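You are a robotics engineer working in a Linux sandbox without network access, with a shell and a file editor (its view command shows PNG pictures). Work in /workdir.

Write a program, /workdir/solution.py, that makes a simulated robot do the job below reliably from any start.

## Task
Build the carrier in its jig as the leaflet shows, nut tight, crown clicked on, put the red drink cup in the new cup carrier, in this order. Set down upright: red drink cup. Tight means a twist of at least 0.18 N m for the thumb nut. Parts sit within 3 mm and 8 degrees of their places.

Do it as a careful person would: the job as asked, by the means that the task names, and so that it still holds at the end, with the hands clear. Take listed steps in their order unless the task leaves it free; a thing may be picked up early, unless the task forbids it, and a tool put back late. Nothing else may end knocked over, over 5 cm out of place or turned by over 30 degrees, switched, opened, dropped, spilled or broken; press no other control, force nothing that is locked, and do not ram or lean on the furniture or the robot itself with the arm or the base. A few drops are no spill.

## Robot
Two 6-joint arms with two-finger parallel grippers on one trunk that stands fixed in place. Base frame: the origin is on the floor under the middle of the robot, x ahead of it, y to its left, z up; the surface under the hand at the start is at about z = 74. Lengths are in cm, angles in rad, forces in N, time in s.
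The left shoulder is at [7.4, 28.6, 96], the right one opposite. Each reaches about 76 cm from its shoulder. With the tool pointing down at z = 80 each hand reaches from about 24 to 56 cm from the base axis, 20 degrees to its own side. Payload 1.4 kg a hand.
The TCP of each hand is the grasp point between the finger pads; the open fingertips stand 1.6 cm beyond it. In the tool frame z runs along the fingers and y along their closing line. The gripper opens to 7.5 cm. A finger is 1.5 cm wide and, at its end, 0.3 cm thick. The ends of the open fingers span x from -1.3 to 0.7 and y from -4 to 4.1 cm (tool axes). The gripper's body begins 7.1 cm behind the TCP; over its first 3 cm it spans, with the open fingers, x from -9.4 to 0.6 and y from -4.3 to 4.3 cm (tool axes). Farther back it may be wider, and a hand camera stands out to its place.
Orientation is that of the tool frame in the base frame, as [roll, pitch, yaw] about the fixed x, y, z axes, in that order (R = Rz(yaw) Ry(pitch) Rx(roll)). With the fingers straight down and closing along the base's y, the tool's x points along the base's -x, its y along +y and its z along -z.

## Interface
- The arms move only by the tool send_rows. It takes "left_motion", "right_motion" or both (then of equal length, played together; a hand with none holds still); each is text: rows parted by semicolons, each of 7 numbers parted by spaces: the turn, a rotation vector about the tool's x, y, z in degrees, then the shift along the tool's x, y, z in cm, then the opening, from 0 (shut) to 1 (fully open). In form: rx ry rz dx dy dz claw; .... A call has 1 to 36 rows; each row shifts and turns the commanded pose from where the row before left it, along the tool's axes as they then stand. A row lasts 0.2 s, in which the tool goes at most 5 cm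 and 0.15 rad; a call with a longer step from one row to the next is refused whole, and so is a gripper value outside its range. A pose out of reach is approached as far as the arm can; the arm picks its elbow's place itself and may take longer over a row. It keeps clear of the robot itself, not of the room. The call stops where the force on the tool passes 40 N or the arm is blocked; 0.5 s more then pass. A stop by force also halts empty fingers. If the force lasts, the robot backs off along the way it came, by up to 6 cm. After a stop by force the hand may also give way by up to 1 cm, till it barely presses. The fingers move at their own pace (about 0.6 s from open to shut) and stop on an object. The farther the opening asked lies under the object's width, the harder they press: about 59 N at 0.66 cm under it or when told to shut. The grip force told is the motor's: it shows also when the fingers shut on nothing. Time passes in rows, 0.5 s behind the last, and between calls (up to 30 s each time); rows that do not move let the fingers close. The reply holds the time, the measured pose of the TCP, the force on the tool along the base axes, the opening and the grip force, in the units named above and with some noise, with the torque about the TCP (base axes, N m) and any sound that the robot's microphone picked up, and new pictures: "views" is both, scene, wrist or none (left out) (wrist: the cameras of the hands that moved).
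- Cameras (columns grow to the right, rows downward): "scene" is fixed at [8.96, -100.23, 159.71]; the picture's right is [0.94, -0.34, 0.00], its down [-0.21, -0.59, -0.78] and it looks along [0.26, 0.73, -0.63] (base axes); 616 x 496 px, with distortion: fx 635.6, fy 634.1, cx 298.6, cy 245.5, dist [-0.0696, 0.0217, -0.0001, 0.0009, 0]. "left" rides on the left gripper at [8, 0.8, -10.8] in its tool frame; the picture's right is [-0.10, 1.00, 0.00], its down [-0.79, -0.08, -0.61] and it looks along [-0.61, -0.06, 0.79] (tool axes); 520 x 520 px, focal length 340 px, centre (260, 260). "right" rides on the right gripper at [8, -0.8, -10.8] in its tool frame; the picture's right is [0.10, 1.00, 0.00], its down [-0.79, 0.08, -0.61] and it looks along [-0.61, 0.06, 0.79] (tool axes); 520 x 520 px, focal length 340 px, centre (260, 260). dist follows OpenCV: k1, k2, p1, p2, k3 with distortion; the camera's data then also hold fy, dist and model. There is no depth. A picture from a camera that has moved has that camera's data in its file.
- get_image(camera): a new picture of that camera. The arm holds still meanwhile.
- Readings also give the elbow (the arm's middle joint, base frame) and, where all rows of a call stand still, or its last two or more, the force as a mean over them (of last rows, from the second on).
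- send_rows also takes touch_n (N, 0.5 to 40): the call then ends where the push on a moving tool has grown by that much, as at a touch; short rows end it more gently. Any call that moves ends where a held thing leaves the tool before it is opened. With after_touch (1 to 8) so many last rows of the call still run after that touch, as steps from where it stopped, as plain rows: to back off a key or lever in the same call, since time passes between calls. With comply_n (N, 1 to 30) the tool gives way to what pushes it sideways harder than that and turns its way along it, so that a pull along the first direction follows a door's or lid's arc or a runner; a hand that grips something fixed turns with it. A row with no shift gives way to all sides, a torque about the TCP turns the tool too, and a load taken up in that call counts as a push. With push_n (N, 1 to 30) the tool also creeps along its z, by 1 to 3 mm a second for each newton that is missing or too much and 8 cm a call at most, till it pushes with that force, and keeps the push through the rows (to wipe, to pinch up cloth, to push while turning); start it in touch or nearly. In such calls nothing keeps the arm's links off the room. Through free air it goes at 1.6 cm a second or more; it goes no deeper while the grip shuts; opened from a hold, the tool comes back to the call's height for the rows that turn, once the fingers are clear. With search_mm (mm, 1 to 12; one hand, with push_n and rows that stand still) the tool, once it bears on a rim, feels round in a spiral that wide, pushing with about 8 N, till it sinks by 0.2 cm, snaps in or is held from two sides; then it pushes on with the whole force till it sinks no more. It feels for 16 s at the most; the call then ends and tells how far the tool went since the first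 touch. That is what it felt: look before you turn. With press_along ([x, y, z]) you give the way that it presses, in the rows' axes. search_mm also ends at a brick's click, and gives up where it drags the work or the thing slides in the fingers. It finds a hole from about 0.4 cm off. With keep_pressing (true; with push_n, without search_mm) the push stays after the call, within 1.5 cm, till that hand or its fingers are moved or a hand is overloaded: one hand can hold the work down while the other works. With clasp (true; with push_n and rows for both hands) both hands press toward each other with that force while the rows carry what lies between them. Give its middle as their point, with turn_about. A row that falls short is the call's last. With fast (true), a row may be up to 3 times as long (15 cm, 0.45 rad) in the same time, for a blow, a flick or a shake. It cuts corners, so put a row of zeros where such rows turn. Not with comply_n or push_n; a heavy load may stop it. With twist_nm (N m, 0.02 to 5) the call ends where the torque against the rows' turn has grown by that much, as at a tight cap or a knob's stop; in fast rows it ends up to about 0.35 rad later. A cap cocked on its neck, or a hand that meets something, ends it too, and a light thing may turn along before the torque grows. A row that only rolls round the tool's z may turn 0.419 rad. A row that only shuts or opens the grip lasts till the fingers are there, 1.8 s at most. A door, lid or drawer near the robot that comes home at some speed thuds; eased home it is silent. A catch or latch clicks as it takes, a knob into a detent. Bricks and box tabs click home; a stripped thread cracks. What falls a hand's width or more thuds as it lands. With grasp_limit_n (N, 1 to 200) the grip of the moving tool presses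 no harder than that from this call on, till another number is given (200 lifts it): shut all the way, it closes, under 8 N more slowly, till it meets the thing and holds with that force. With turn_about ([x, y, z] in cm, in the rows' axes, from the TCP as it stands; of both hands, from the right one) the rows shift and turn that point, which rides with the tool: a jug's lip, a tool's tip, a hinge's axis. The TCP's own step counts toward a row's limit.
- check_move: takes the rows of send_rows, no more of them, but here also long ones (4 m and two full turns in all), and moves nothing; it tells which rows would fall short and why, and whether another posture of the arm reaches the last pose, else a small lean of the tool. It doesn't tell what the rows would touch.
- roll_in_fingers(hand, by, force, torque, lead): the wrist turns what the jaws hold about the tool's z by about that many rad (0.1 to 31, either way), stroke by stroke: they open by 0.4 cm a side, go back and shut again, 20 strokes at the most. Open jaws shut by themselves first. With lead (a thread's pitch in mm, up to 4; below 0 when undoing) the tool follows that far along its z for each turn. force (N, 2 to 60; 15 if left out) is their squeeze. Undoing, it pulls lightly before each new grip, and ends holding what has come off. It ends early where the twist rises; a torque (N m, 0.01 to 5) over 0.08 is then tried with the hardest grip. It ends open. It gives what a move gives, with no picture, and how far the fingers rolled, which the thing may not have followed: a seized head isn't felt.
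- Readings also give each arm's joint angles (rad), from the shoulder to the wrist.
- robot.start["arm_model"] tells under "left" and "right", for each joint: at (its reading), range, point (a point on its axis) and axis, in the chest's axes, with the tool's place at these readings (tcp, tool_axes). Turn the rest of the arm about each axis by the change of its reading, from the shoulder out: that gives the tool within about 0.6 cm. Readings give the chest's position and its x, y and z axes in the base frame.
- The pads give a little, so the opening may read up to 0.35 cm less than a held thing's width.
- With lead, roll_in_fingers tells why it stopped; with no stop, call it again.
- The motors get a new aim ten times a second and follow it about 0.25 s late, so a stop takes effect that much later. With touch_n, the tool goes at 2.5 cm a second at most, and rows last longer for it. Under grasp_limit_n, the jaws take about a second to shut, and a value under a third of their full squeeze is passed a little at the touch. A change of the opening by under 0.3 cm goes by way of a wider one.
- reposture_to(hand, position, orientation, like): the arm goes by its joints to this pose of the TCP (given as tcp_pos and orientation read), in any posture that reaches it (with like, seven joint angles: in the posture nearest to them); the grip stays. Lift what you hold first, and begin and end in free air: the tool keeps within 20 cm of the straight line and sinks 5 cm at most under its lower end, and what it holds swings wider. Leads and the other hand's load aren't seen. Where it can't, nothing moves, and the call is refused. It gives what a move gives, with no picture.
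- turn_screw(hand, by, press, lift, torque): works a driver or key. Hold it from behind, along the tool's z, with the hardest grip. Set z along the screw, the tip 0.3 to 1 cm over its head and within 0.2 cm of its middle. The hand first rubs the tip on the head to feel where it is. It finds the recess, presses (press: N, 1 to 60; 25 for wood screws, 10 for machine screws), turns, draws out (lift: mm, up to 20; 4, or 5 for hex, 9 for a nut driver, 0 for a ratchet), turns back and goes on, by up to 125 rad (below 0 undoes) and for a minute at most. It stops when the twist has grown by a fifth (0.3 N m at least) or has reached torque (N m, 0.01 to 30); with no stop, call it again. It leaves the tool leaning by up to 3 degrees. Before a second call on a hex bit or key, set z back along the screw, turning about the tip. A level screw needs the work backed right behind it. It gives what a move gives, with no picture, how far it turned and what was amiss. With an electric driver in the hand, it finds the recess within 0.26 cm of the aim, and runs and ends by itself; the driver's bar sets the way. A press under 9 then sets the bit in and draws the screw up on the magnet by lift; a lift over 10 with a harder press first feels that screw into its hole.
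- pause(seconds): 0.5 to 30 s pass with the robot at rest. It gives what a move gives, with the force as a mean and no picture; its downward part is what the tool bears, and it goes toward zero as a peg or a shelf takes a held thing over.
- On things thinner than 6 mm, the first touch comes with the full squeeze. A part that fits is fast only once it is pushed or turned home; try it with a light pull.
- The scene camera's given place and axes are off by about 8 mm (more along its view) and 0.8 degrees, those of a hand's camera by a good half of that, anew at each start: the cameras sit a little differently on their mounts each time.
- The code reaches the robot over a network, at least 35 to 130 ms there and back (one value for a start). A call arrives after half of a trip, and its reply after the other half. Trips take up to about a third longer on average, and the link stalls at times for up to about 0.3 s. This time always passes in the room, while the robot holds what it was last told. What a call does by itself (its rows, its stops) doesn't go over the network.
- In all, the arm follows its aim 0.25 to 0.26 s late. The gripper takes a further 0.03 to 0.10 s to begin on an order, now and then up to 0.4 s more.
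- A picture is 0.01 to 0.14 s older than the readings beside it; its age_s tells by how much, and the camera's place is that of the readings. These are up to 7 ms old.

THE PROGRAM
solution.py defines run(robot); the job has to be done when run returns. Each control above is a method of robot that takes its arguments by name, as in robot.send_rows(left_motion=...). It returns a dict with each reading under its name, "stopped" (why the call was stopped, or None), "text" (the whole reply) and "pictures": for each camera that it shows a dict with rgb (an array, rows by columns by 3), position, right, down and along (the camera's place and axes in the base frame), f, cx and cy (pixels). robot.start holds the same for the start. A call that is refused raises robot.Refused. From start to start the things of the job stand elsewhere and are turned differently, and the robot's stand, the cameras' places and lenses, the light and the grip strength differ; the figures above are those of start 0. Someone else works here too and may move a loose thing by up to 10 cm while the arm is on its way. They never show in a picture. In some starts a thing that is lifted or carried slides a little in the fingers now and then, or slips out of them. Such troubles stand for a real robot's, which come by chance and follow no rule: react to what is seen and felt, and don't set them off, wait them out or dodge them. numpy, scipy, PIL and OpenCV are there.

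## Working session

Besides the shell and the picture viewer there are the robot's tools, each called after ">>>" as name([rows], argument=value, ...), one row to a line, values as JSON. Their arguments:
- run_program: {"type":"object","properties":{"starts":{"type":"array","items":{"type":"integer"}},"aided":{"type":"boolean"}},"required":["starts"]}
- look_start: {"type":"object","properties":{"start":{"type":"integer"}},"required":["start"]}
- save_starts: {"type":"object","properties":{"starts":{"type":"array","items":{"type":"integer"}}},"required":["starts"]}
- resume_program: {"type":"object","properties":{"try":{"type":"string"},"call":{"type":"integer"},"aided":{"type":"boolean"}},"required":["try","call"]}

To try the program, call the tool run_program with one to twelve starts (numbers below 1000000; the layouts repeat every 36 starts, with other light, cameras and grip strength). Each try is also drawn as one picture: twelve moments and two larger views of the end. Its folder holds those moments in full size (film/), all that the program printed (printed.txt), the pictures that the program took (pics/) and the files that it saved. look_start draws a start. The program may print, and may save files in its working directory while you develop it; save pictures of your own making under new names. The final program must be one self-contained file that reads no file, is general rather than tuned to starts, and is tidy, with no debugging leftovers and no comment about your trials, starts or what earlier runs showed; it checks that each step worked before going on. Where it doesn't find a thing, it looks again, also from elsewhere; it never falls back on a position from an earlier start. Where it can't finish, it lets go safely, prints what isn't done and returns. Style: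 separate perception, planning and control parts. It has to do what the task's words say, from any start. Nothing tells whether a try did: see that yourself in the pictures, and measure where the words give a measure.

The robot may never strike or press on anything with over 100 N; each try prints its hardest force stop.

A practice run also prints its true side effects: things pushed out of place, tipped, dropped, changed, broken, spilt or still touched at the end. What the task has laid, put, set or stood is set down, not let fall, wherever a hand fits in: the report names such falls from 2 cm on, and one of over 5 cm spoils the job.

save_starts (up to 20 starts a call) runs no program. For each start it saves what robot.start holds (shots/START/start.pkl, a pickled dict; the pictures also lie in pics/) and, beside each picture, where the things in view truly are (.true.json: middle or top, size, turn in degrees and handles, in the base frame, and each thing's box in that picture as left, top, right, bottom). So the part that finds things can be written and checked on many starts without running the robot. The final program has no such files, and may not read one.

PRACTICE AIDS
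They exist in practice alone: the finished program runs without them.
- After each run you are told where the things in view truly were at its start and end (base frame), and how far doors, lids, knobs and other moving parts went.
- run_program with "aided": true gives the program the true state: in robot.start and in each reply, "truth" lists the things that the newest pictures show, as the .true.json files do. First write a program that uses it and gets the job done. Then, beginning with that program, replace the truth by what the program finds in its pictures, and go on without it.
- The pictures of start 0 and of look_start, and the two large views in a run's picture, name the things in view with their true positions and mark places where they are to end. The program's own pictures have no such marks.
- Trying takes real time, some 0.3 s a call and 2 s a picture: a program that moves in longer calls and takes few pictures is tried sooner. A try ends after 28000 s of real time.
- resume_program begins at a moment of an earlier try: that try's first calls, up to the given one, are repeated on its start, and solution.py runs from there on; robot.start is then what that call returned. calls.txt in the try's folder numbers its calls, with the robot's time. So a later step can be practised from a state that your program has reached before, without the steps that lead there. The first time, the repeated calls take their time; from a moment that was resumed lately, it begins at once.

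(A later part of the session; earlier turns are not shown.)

View /workdir/dev/m1.png

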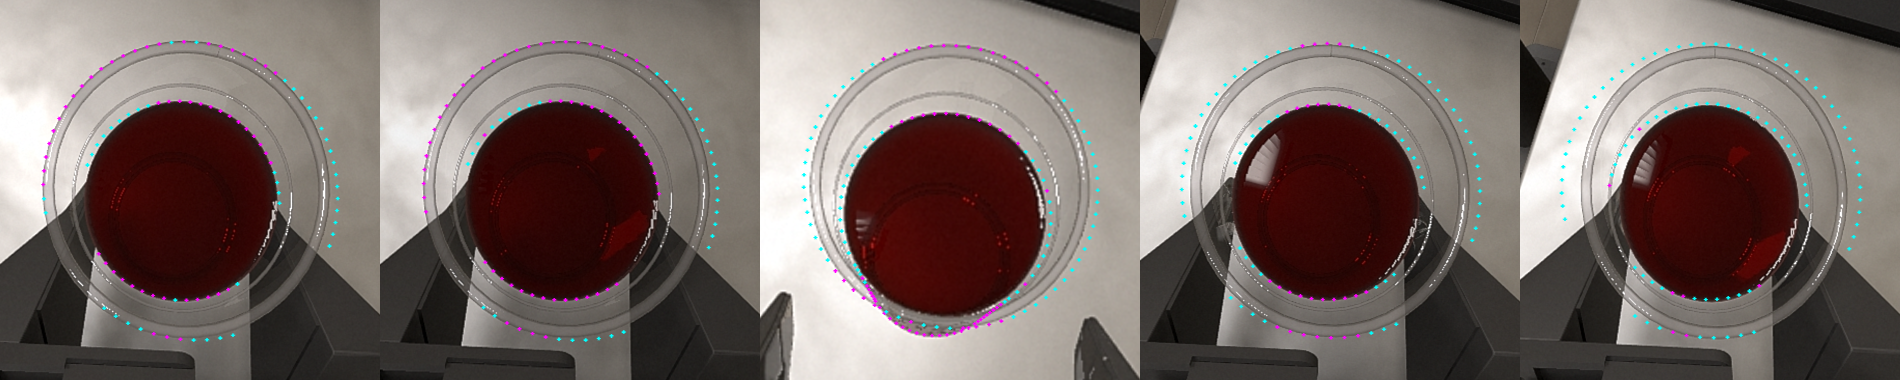

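```bash
cd /workdir && wc -l src/* && cat src/10_geometry.py src/20_parts.py
```

```text
   189 src/10_geometry.py
   240 src/20_parts.py
   241 src/30_vision.py
   185 src/40_estimate.py
   320 src/45_sight.py
   330 src/50_plan.py
   182 src/60_arm.py
   477 src/70_job.py
  2164 total
import contextlib
import itertools
import re
from dataclasses import dataclass

import cv2
import numpy as np
from scipy.spatial.transform import Rotation

# ======================================================================================
# Geometry (cm, rad; a pose is a 4 x 4 matrix)
# ======================================================================================

HANDS = ("left", "right")
X, Y, Z = np.eye(3)
DEG = np.pi / 180
DOWN = np.diag([-1.0, 1.0, -1.0])
DECK_FRONT, DECK_TOP, DECK_BOTTOM = 16.0, 85.1, 81.7


def skew(v):
    return np.array([[0, -v[2], v[1]], [v[2], 0, -v[0]], [-v[1], v[0], 0]])


def rot(v):
    """Rotation matrix of a rotation vector."""
    angle = np.sqrt(v[0] * v[0] + v[1] * v[1] + v[2] * v[2])
    if angle < 1e-12:
        return np.eye(3)
    k = skew(np.asarray(v) / angle)
    return np.eye(3) + np.sin(angle) * k + (1 - np.cos(angle)) * k @ k


def rotvec(matrix):
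    return Rotation.from_matrix(matrix[..., :3, :3]).as_rotvec()


def pose(position=(0, 0, 0), turn=None):
    result = np.eye(4)
    result[:3, 3] = position
    if turn is not None:
        result[:3, :3] = turn
    return result


def inverse(t):
    return pose(-t[:3, :3].T @ t[:3, 3], t[:3, :3].T)


def apply(t, points):
    """Points moved by a pose; by a stack of poses, a stack of them."""
    return np.asarray(points) @ np.swapaxes(t[..., :3, :3], -1, -2) + (t[:3, 3] if t.ndim == 2 else t[:, None, :3, 3])


def shifted(t, shift):
    result = t.copy()
    result[..., :3, 3] += shift
    return result


def spun(t, angle):
    """The pose turned about its own z."""
    return t @ pose(turn=rot(angle * Z))


def nudged(t, twist):
    """The pose turned about its own origin by twist[:3] and shifted by twist[3:]."""
    return pose(t[:3, 3] + twist[3:], rot(twist[:3]) @ t[:3, :3])


def twist_between(a, b):
    return np.r_[rotvec(b[:3, :3] @ a[:3, :3].T), b[:3, 3] - a[:3, 3]]


def unit(v):
    return v / np.maximum(np.linalg.norm(v, axis=-1, keepdims=True), 1e-9)


def heading(t):
    return np.arctan2(t[1, 0], t[0, 0])


def lean(t):
    """Angle between a pose's z and the vertical."""
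    return np.arccos(np.clip(t[2, 2], -1, 1))


def wrap(angle, period=2 * np.pi):
    return (angle + period / 2) % period - period / 2


def gap(a, b):
    """Level distance between two poses."""
    return np.hypot(*(a[:2, 3] - b[:2, 3]))


def pointing(yaw, pitch=0.0):
    """Tool axes: fingers down, swung toward the heading yaw by pitch."""
    return rot(yaw * Z) @ rot(-pitch * Y) @ DOWN


def behind_deck(eyes, rays, margin):
    """Whether the robot's own deck is in the way of rays that go down from these points."""
    return (eyes[..., 0] - DECK_FRONT - margin) * rays[..., 2] > (eyes[..., 2] - DECK_TOP).clip(0) * rays[..., 0]


class Kinematics:
    """One arm: a turntable, three parallel hinges, then the wrist's yaw and roll."""

    JOINTS = [0, 1, 3, 4, 5, 6]
    SQUARE = np.array([0, 0, np.pi / 2, np.pi / 2, np.pi / 2, 0])
    BALLS = np.array([(9.4, 0, -10.8, 1.3), (0, 0, 0, 3.6), (-7.7, 3.8, -6.6, 3.3), (-7.7, -3.8, -6.6, 3.3),
                      (-2.2, 2.5, -5, 4.8), (-2.2, -2.5, -5, 4.8)])

    def __init__(self, start, hand):
        model, chest = start["arm_model"][hand], np.array(start["chest position"])
        self.zero = np.array(model["at"])[self.JOINTS]
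        self.low, self.high = np.array(model["range"])[self.JOINTS].T
        self.points = np.array(model["point"])[self.JOINTS] + chest
        self.axes = unit(np.array(model["axis"])[self.JOINTS])
        self.twists = [np.vstack([np.c_[skew(axis), np.cross(point, axis)], np.zeros(4)])
                       for axis, point in zip(self.axes, self.points)]
        axes = Rotation.from_matrix(np.array(model["tool_axes"]).T).as_matrix()
        self.tool = pose(model["tcp"] + chest, axes)
        tool, axes, points = self.chain(self.SQUARE)
        self.base = points[0] * [1, 1, 0]
        self.signs = np.sign([axes[0, 2], 1, 1, 1, axes[4, 0], axes[5, 2]])
        wrist = np.array([points[5, 0], points[5, 1], points[4, 2]])
        self.wrist = apply(inverse(tool), wrist)
        plane = lambda v: v[0] + 1j * v[2]
        self.shoulder = plane(points[1] - self.base)
        self.upper, self.fore = plane(points[2] - points[1]), plane(points[3] - points[2])
        self.neck = plane(wrist - points[3])

    def links(self, q):
        """How each link is moved, from the turntable out, at one set of joint angles or a stack of them."""
        moves = [np.eye(4)]
        for twist, angle in zip(self.twists, np.moveaxis(q - self.zero, -1, 0)[..., None, None]):
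            moves.append(moves[-1] @ (np.eye(4) + np.sin(angle) * twist + (1 - np.cos(angle)) * (twist @ twist)))
        return moves[1:]

    def forward(self, q):
        return self.links(q)[-1] @ self.tool

    def chain(self, q):
        """The tool's pose, and the direction and a point of each joint's axis."""
        moves = self.links(q)
        return (moves[-1] @ self.tool, np.array([move[:3, :3] @ axis for move, axis in zip(moves, self.axes)]),
                np.array([apply(move, point) for move, point in zip(moves, self.points)]))

    def jacobian(self, q, point=None):
        """Turn and shift (of the TCP, or of a point that rides with it) per joint angle."""
        tool, axes, points = self.chain(q)
        point = tool[:3, 3] if point is None else point
        return np.vstack([axes.T, np.cross(axes, point - points).T])

    def solve(self, poses):
        """Joint angles for one pose or a stack of them; nan where it is too far."""
        turn = poses[..., :3, :3]
        wrist = poses[..., :3, 3] + turn @ self.wrist - self.base
        swing = np.arctan2(wrist[..., 1], wrist[..., 0])
        cos, sin = np.cos(swing)[..., None], np.sin(swing)[..., None]
        turn = turn @ DOWN
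        ahead, across = cos * turn[..., 0, :] + sin * turn[..., 1, :], cos * turn[..., 1, :] - sin * turn[..., 0, :]
        pitch = np.arctan2(ahead[..., 2], turn[..., 2, 2])
        yaw = -np.arcsin(np.clip(across[..., 2], -1, 1))
        roll = np.arctan2(across[..., 0], across[..., 1])
        span = np.hypot(wrist[..., 0], wrist[..., 1]) + 1j * wrist[..., 2]
        span = span - self.shoulder - self.neck * np.exp(-1j * pitch)
        a, b = abs(self.upper), abs(self.fore)
        with np.errstate(invalid="ignore"):
            bend = np.arccos((abs(span) ** 2 - a * a - b * b) / (2 * a * b))
            elbow = bend + np.angle(self.fore / self.upper)
            shoulder = -np.angle(span / (self.upper + self.fore * np.exp(-1j * elbow)))
        angles = np.stack([swing, shoulder, elbow, pitch - shoulder - elbow, yaw, roll], -1)
        return self.SQUARE + angles * self.signs

    def room(self, q):
        """Angle left to the nearest joint limit; a stretched elbow counts as a limit."""
        low = np.maximum(self.low, [-1.7, -1.0, 0.36, -9, 0.6, -9])
        high = np.minimum(self.high, [1.7, 9, 2.7, 9, 2.54, 9])
        return np.nan_to_num(np.minimum(q - low, high - q).min(-1), nan=-1.0)

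    def body_gap(self, tools):
        """How far the gripper stays from the robot's own deck and this arm's pedestal."""
        balls = apply(tools, self.BALLS[:, :3])
        deck = np.hypot((balls[..., 0] - DECK_FRONT).clip(0), balls[..., 2] - balls[..., 2].clip(DECK_BOTTOM, DECK_TOP))
        pedestal = np.linalg.norm((balls - self.base)[..., :2], axis=-1) - 5.7 + np.maximum(balls[..., 2] - 103, 0)
        return (np.minimum(deck, pedestal) - self.BALLS[:, 3]).min(-1)


# ======================================================================================
# What the parts and the gripper look like, and where the parts belong
# ======================================================================================

TABLE = 74.0
APRON = 20.5  # from the table's front edge to the middle of the jig


class Outline:
    """A convex level contour: points on it, their outward normals, and bounding lines."""

    def __init__(self, points, normals, at, radius=None, corners=()):
        self.points, self.normals, self.at, self.radius = points + at, normals, np.array(at, float), radius
        self.corners = corners
        angles = np.arange(24) * 15 * DEG
        self.sides = np.c_[np.cos(angles), np.sin(angles)]
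        self.reach = (self.points @ self.sides.T).max(0)


def circle(radius, at=(0, 0)):
    count = int(np.clip(radius * 20, 20, 72))
    angles = (np.arange(count) + 0.5) * 2 * np.pi / count
    normals = np.c_[np.cos(angles), np.sin(angles)]
    return Outline(radius * normals, normals, at, radius)


def box(length, width, at=(0, 0), corner=0.0):
    points, normals = [], []
    for normal, half, side in (((1, 0), length / 2, width), ((0, 1), width / 2, length)):
        count = int(np.clip(side * 4, 3, 22))
        along = ((np.arange(count) + 0.5) / count - 0.5) * (side - 2 * corner)
        row = half * np.array(normal) + along[:, None] * normal[::-1]
        points += [row, -row]
        normals += [np.tile(normal, (count, 1)), -np.tile(normal, (count, 1))]
    corners = [] if corner else [np.array(signs) * (length, width) / 2 for signs in itertools.product((-1, 1), repeat=2)]
    return Outline(np.vstack(points), np.vstack(normals).astype(float), at, corners=corners)


def cut_circle(radius, width):
    """A circle with two flats that face along x."""
    arcs, flats = circle(radius), box(width, 2 * np.sqrt(radius ** 2 - width ** 2 / 4))
    on_arc, on_flat = abs(arcs.points[:, 0]) < width / 2, flats.normals[:, 0] != 0
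    return Outline(np.vstack([arcs.points[on_arc], flats.points[on_flat]]),
                   np.vstack([arcs.normals[on_arc], flats.normals[on_flat]]), (0, 0))


@dataclass
class Solid:
    """An outline drawn up from one height to another, growing by flare on the way.

    tone tells how its inside differs from what surrounds it in a picture."""
    outline: Outline
    bottom: float
    top: float
    tone: str = None
    holes: tuple = ()
    flare: float = 0.0
    creases: bool = True
    weight: float = 1.0
    clear: bool = False

    def __post_init__(self):
        slope = self.flare / (self.top - self.bottom)
        sides = np.c_[self.outline.sides, np.full(len(self.outline.sides), -slope)]
        self.slope = slope
        self.normals = np.vstack([sides, Z, -Z])
        self.offsets = np.r_[self.outline.reach - slope * self.bottom, self.top, -self.bottom]

    def depth(self, points):
        """How far points lie inside it (below zero: outside)."""
        depth = (self.offsets - points @ self.normals.T).min(-1)
        for hole in self.holes:
            depth = np.minimum(depth, -(hole.offsets - points @ hole.normals.T)[..., :-2].min(-1)
                               + 9 * (points[..., 2] < hole.bottom - 1e-3))
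        return depth

    def span(self, points, rays, margin):
        """Where the lines from points along rays enter and leave it."""
        left, rate = self.offsets + margin - points @ self.normals.T, rays @ self.normals.T
        at = left / np.where(abs(rate) < 1e-9, 1e-9, rate)
        return np.where(rate < 0, at, 0).max(1), np.where(rate >= 0, at, 1e3).min(1)

    def hides(self, points, eye):
        rays = unit(eye - points)
        enter, leave = self.span(points, rays, -0.05)
        length = leave - enter
        for hole in self.holes:
            hole_enter, hole_leave = hole.span(points, rays, 0.03)
            length -= np.maximum(np.minimum(leave, hole_leave) - np.maximum(enter, hole_enter), 0)
        return length > 0.03

    def contours(self, eye):
        """Its edges as seen from eye: (points, tangents, outward directions, tone, weight)."""
        outline, found = self.outline, []
        for z, up in ((self.bottom, -1), (self.top, 1)):
            points, tangents, side = self.rim(z)
            cap_shows, side_shows = (eye[2] - z) * up > 0, ((eye - points) * side).sum(1) > 0
            profile, crease = side_shows != cap_shows, side_shows & cap_shows & self.creases
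            out = side + up * Z
            found.append((points[profile], tangents[profile], out[profile], self.tone, 1.0))
            found.append((points[crease], tangents[crease], out[crease], "any", 0.4))
            for hole in self.holes:
                if cap_shows and hole.bottom <= z <= hole.top and hole.tone:
                    points, tangents, side = hole.rim(z)
                    keep = np.ones(len(points), bool)
                    for other in self.holes:
                        keep &= (other is hole) | (other.depth(points - up * 0.2 * Z) < -0.05)
                    found.append((points[keep], tangents[keep], side[keep], hole.tone, -0.7))
        count = int(np.clip((self.top - self.bottom) * 3.5, 0, 10))
        rises = (np.arange(count) + 0.5) / max(count, 1) * (self.top - self.bottom)
        for corner in outline.corners:
            faces = np.sign(corner) * (eye[:2] - outline.at - corner) > 0
            if faces[0] != faces[1]:
                points = np.r_[outline.at + corner, self.bottom] + rises[:, None] * Z
                out = np.r_[np.sign(corner), 0]
                found.append((points, np.tile(Z, (count, 1)), np.tile(out, (count, 1)), self.tone, 1.0))
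        if outline.radius:
            toward = eye[:2] - outline.at
            cosine = (outline.radius + self.slope * (eye[2] - self.bottom)) / max(np.hypot(*toward), 1e-6)
            for sign in (-1, 1) if abs(cosine) < 0.97 else ():
                out = rot((np.arctan2(toward[1], toward[0]) + sign * np.arccos(cosine)) * Z) @ X
                tangent = Z + self.slope * out
                points = np.r_[outline.at, self.bottom] + outline.radius * out + rises[:, None] * tangent
                found.append((points, np.tile(tangent, (count, 1)), np.tile(out, (count, 1)), self.tone, 1.0))
        return [(*contour[:4], contour[4] * self.weight) for contour in found if self.tone]

    def rim(self, z):
        outline, count = self.outline, len(self.outline.points)
        points = np.c_[outline.points + outline.normals * self.slope * (z - self.bottom), np.full(count, z)]
        tangents = np.c_[-outline.normals[:, 1], outline.normals[:, 0], np.zeros(count)]
        return points, tangents, np.c_[outline.normals, np.full(count, -self.slope)]


@dataclass
class Shape:
    """A part, with its origin in the middle of its underside. Turned by period it looks the same.

    One that may topple has a waist: the height at which it is held across. Reversible, it has no top side."""
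    solids: list
    radius: float
    height: float
    period: float = 0.0
    colour: str = None
    waist: float = None
    reversible: bool = False

    def __post_init__(self):
        self.points = np.vstack([solid.rim(z)[0][::3] for solid in self.solids for z in (solid.bottom, solid.top)])

    @property
    def flat(self):
        """The jig and the boards, on which other things lie."""
        return self.radius > 7


SHAPES = {
    "jig": Shape([Solid(box(15.02, 15.02, corner=1.0), 0.15, 1.5, "blue", (
        Solid(circle(5.2), 1.2, 1.5, "dark"), Solid(box(2.4, 1.05, (6.3, 0)), 1.2, 1.5)))],
        7.5, 1.5, np.pi / 2, "blue"),
    "sole board": Shape([Solid(box(24, 26, corner=0.8), 0, 1.2, "dark", creases=False)], 13, 1.2, np.pi),
    "crown board": Shape([Solid(box(24, 15, corner=0.8), 0, 1.2, "dark", creases=False)], 10, 1.2, np.pi),
    "sole": Shape([Solid(circle(5.03), 0.15, 0.4, "brown"),
                   Solid(box(1.57, 2.16), 0.4, 2.63, "any", weight=0.6),
                   Solid(circle(0.4), 2.65, 5.0, "any", creases=False),
                   Solid(box(0.7, 0.8, (5.35, 0)), 0.2, 0.4, "any", creases=False, weight=0.7),
                   Solid(box(0.96, 0.8, (6.15, 0)), 0.2, 2.33, "any", weight=0.6)], 5.0, 5.1, 2 * np.pi, "brown"),
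    "ballast": Shape([Solid(cut_circle(4.32, 5.22), 0.05, 0.95, "any", (
        Solid(circle(0.855, (0, 2.62)), 0, 1.0, "any"), Solid(circle(0.855, (0, -2.62)), 0, 1.0, "any"),
        Solid(box(1.74, 2.34), 0, 1.0, "any")))], 4.3, 1.0, np.pi),
    "magnet": Shape([Solid(circle(0.79), 0.1, 1.91, "red", creases=False)], 0.8, 2.0, 0, "red", 1.0, True),
    "shell": Shape([Solid(circle(5.355), 0.1, 4.0, "light", (
        Solid(circle(4.96), 2.5, 4.0, "any"), Solid(circle(4.96), 0, 2.25))),
        Solid(circle(4.96), 2.25, 2.54, "none", (Solid(circle(0.44), 2.25, 2.54, "dark"),), creases=False)], 5.36, 4.0),
    "washer": Shape([Solid(circle(1.6), 0.06, 0.34, "green", (Solid(circle(0.47), 0, 0.4, "any"),), creases=False)],
                    1.6, 0.4, colour="green"),
    "nut": Shape([Solid(circle(0.79), 0, 0.58, "any", (Solid(circle(0.46), 0, 0.5, "any"),), weight=0.8),
                  Solid(circle(1.365), 0.58, 1.56, "gold", (Solid(circle(0.44), 0.6, 1.6, "any"),), creases=False)],
                 1.35, 1.6, 0, "gold", 1.05),
    "crown": Shape([Solid(circle(4.89), 0.1, 1.42, "light"),
                    Solid(circle(4.13), 1.42, 3.6, "any", (Solid(circle(3.0), 2.6, 3.6, "any", flare=0.78),), flare=-0.1),
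                    Solid(circle(3.0), 2.4, 2.6, "any", creases=False, weight=0.6)], 4.89, 3.6),
    "cup": Shape([Solid(circle(2.85), 0.25, 6.0, "dark", flare=0.5, creases=False),
                  Solid(circle(4.12), 8.09, 8.15, "dark", (Solid(circle(3.6), 8, 9),), creases=False, weight=0.7),
                  Solid(circle(3.5), 6.0, 8.1, None, (Solid(circle(3.4), 6.0, 8.1, flare=0.25),), flare=0.35, clear=True)],
                 3.85, 8.2, colour="drink"),
}


@dataclass
class Seat:
    """Where a part belongs on its base, and heights over that: it is free of all from clear on, meets its guide at
    entry, is caught in it below caught, is let go at rest, and is put in below home. play is its room to the sides."""
    base: str
    offset: tuple
    clear: float
    entry: float
    caught: float
    rest: float
    home: float
    play: float


SEATS = {
    "sole": Seat("jig", (0, 0, 1.2), 0.8, 0.3, 0.19, -0.3, 0.22, 0.2),
    "ballast": Seat("sole", (0, 0, 0.4), 4.7, 2.25, 1.85, -0.2, 0.35, 0.075),
    "magnet 1": Seat("ballast", (0, 2.61, 0), 1.0, 1.0, 0.82, -0.1, 0.5, 0.05),
    "magnet 2": Seat("ballast", (0, -2.61, 0), 1.0, 1.0, 0.82, -0.1, 0.5, 0.05),
    "shell": Seat("sole", (0, 0, 0.4), 4.7, 2.45, 2.05, -0.2, 0.3, 0.04),
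    "washer": Seat("sole", (0, 0, 2.9), 2.2, 2.2, 1.8, 0.4, 0.5, 0.05),
    "nut": Seat("sole", (0, 0, 3.4), 1.7, 1.7, 1.3, 0.6, 1.2, 0.05),
    "crown": Seat("shell", (0, 0, 2.6), 2.1, 1.4, 1.0, -0.1, 0.6, 0.09),
    "cup": Seat("crown", (0, 0, 2.6), 1.0, 1.0, 0.7, -0.2, 0.6, 0.2),
}


def seat_height(name):
    return seat_height(SEATS[name].base) + SEATS[name].offset[2] if name in SEATS else TABLE


# The right hand's camera and the contours of its fingers, in tool axes; the left hand is its mirror image.
# A contour runs from the finger's outer base over its tip to its inner base; y counts from the pad.
CAMERA = pose((7.97, -0.78, -10.77), Rotation.from_matrix(np.array(
    [[0.0975, 0.9952, 0.0], [-0.7869, 0.0772, -0.6122], [-0.6093, 0.0596, 0.7907]]).T).as_matrix())
FINGERS = np.array([
    [(0.57, -2.31, -4.89), (0.54, -0.71, -0.99), (0.43, -0.26, 1.95), (0.46, 0.04, 1.75),
     (-0.57, 0.04, 1.75), (-1.96, 0.01, 0.42), (-4.43, -0.13, -2.67)],
    [(0.61, 2.51, -5.24), (0.57, 0.80, -1.0), (0.41, 0.41, 1.99), (0.48, 0.06, 1.71),
     (-0.56, 0.05, 1.68), (-1.96, 0.05, 0.07), (-4.34, 0.19, -2.75)]])
FULL_OPENING = 7.5


def camera_mount(hand):
    return CAMERA if hand == "right" else np.diag([1, -1, 1, 1]) @ CAMERA @ np.diag([-1, 1, 1, 1])


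def finger_contours(hand, width):
    contours = FINGERS + np.array([-1, 1])[:, None, None] * width / 2 * Y
    return contours if hand == "right" else contours * [1, -1, 1]
```

```bash
cd /workdir && cat src/60_arm.py
```

```text
# ======================================================================================
# Control: one soft arm
# ======================================================================================

class Trouble(Exception):
    """A step did not work as planned."""


class Arm:
    """Drives an arm by its joints. Friction makes each joint stop short of its aim, so the aim leads by that lag."""

    LAG = np.array([0.35, 1.35, 0.9, 1.35, 0.95, 0.8]) * DEG
    STIFFNESS = np.array([80, 80, 80, 10, 10, 10.0])

    def __init__(self, robot, estimate, planner, hand):
        self.robot, self.estimate, self.planner, self.hand = robot, estimate, planner, hand
        self.kinematics = estimate.kinematics[hand]
        self.aim, self.sure = self.kinematics.zero, False
        self.lag = {1: self.LAG.copy(), -1: self.LAG.copy()}
        self.opening, self.snaps = FULL_OPENING, 0
        self.note(robot.start)

    @property
    def joints(self):
        return self.estimate.joints[self.hand]

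    @property
    def tool(self):
        return self.estimate.tool(self.hand)

    def note(self, reply):
        self.reply = reply
        self.snaps += any(sound in str(reply.get("heard")) for sound in ("snap", "click"))
        self.width, self.force = reply[f"{self.hand}_width"], np.array(reply[f"{self.hand}_force"])
        self.torque = np.array(reply[f"{self.hand}_torque"])
        self.estimate.moved(self.hand, np.array(reply[f"{self.hand}_joint angles"])[Kinematics.JOINTS])

    def call(self, control, **arguments):
        """Use one of the robot's controls. Where that is cut short, the robot's aim is no longer known."""
        try:
            self.note(getattr(self.robot, control)(**arguments))
            why = self.reply["stopped"] or self.shortfall()
        except self.robot.Refused as refusal:
            why = str(refusal)
        if why:
            self.aim, self.sure = self.joints, False
            self.planner.margin += 0.4 * ("robot's body" in why)
            raise Trouble(why)

    def shortfall(self):
        """What the robot tells of rows that it could not reach, unless they were only off by a slight turn."""
        told = " ".join(str(text) for key, text in self.reply.items() if "out of reach" in key)
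        misses = np.array(re.findall(r"short by ([\d.]+) cm and ([\d.]+) rad", told), float)
        self.sure = self.sure and not told
        return None if len(misses) and (misses < (0.15, 0.08)).all() else told

    def send(self, aims, openings=None, **options):
        """Play joint aims, one a row."""
        openings = [self.opening] * len(aims) if openings is None else openings
        rows, last = [], self.kinematics.forward(self.aim)
        for aim, opening in zip(aims, openings):
            aim = np.clip(aim, self.kinematics.low + [0, 0, 0.27, 0, 0, 0] + 0.004, self.kinematics.high - 0.004)
            twist = twist_between(last, self.kinematics.forward(aim))
            count = int(max(np.linalg.norm(twist[:3]) / 0.125, np.linalg.norm(twist[3:]) / 4.1)) + 1
            for share in np.arange(1, count + 1) / count:
                tool = self.kinematics.forward(self.aim + share * (aim - self.aim))
                step, last = inverse(last) @ tool, tool
                numbers = [*rotvec(step) / DEG, *step[:3, 3], np.clip(opening / FULL_OPENING, 0, 1)]
                rows.append(" ".join(f"{number:.5f}" for number in numbers))
            self.aim, self.opening = aim, opening
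        for first in range(0, len(rows), 36):
            self.call("send_rows", **{f"{self.hand}_motion": ";".join(rows[first:first + 36])}, **options)

    def anchor(self):
        """Make the robot's aim known again, by sending it to where the arm is. Only in free air."""
        self.aim = np.clip(self.joints, self.kinematics.low + 0.02, self.kinematics.high - 0.02)
        tool = self.kinematics.forward(self.aim)
        self.call("reposture_to", hand=self.hand, position=tool[:3, 3].tolist(), like=np.insert(self.aim, 2, 0).tolist(),
                  orientation=Rotation.from_matrix(tool[:3, :3]).as_euler("xyz").tolist())
        self.sure = True

    def lead(self, path, least=0.1 * DEG):
        """The aims that draw the joints along a path, and the way that each joint last goes."""
        at, aim, way, aims = self.joints.copy(), self.aim.copy(), np.zeros(6), []
        for joints in path:
            for sign in (1, -1):
                going = sign * (joints - at) > least
                aim[going], at[going], way[going] = (joints + sign * self.lag[sign])[going], joints[going], sign
            aims.append(aim.copy())
        return aims, way

    def follow(self, path, hold=0, learn=True):
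        """Go along joint readings, one a row."""
        if not np.isfinite(path).all():
            raise Trouble("a pose is out of reach")
        before = self.joints
        aims, way = self.lead(path)
        self.send(aims + aims[-1:] * hold)
        if learn:
            for sign in (1, -1):
                seen = np.clip(sign * (self.aim - self.joints), -0.3 * DEG, 2.2 * self.LAG + 0.3 * DEG)
                moved = (way == sign) & (abs(self.joints - before) > 0.2 * DEG)
                self.lag[sign][moved] += 0.6 * (seen - self.lag[sign])[moved]
                stuck = (way == sign) & ~moved
                self.lag[sign][stuck] = np.minimum(self.lag[sign] + 0.08 * DEG, 2.2 * self.LAG + 0.3 * DEG)[stuck]

    def paced(self, path, speed):
        """The path thinned out to rows of about speed cm, with a gentle start and end."""
        path = np.vstack([self.joints, path])
        tools = [self.kinematics.forward(joints) for joints in path]
        twists = np.array([twist_between(a, b) for a, b in zip(tools, tools[1:])])
        lengths = np.maximum(np.linalg.norm(twists[:, 3:], axis=1), 28 * np.linalg.norm(twists[:, :3], axis=1)) + 1e-6
        ways = unit(twists[:, 3:])
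        corners = np.r_[0, (ways[1:] * ways[:-1]).sum(1) < 0.7] * (lengths > 0.1)
        along = np.r_[0, np.cumsum(lengths + 0.8 * speed * corners)]
        phase = np.linspace(0, 1, int(1.25 * along[-1] / speed) + 3)[1:]
        marks = along[-1] * (phase - 0.25 * np.sin(2 * np.pi * phase) / (2 * np.pi))
        return np.array([np.interp(marks, along, column) for column in path.T]).T

    def travel(self, goal, speed=3.0):
        """Go to a tool pose over whatever lies between."""
        if not self.sure:
            self.anchor()
        path = self.planner.route(self.hand, goal, max(self.width, self.opening))
        if path is None:
            raise Trouble("there is no free way")
        self.follow(self.paced(path, speed), hold=1)

    def slide(self, goal, speed=1.0, learn=True):
        """Go straight to a tool pose."""
        path = self.planner.line(self.hand, self.tool, goal, 0.5)
        if not np.isfinite(path).all():
            raise Trouble("a pose is out of reach")
        self.follow(self.paced(path, speed), hold=2, learn=learn)

    def step(self, goal, learn=True):
        self.follow(self.estimate.readings(self.hand, goal)[None], hold=2, learn=learn)

    def miss(self, goal, point):
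        """From where the goal has a point of the tool to where that point is."""
        return apply(self.tool, point) - apply(goal, point)

    def creep(self, goal, point, tolerance, tries=3):
        """Come down on a pose in short steps, so that no joint turns back, until a point of the tool is on its mark."""
        for attempt in range(tries):
            for rise in (0.9, 0.6, 0.35, 0.15, 0.0)[attempt == 0:]:
                self.step(shifted(goal, rise * Z))
            log("   creep", self.miss(goal, point) * 10)  #D
            if np.linalg.norm(self.miss(goal, point)[:2]) < tolerance:
                return

    def touch_down(self, goal, beyond=2.0):
        """Go down through a pose until something bears the tool or its load. False if nothing does."""
        self.slide(shifted(goal, 0.3 * Z), speed=0.6)
        for depth in np.arange(0.1, beyond, 0.25):
            self.step(shifted(goal, -depth * Z), learn=False)
            if self.miss(goal, TIP)[2] + depth > 0.6:
                return True
        return False

    def grip(self, opening, force=200):
        self.send([self.aim], [opening], grasp_limit_n=force)

    def grasp(self, thing):
        """Shut the fingers on a thing. The thin cup gets a light grip of set width, in which its taper rests."""
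        if thing.name == "cup":
            self.grip(0, 15)
            self.grip(max(self.width - 0.25, 0))
        else:
            self.grip(0)

    def push(self, force):
        """Lean on the fingertips with this much more force, by aiming the springy joints beyond them."""
        tip = apply(self.kinematics.forward(self.joints), TIP)
        more = self.kinematics.jacobian(self.joints, tip)[3:].T @ force / 100 / self.STIFFNESS
        self.send([self.aim + share * more for share in (0.25, 0.5, 0.75, 1, 1, 1)])

    def picture(self):
        self.send([self.aim], views="wrist")
        return Picture(self.reply["pictures"][self.hand], self.hand, self.width)
```

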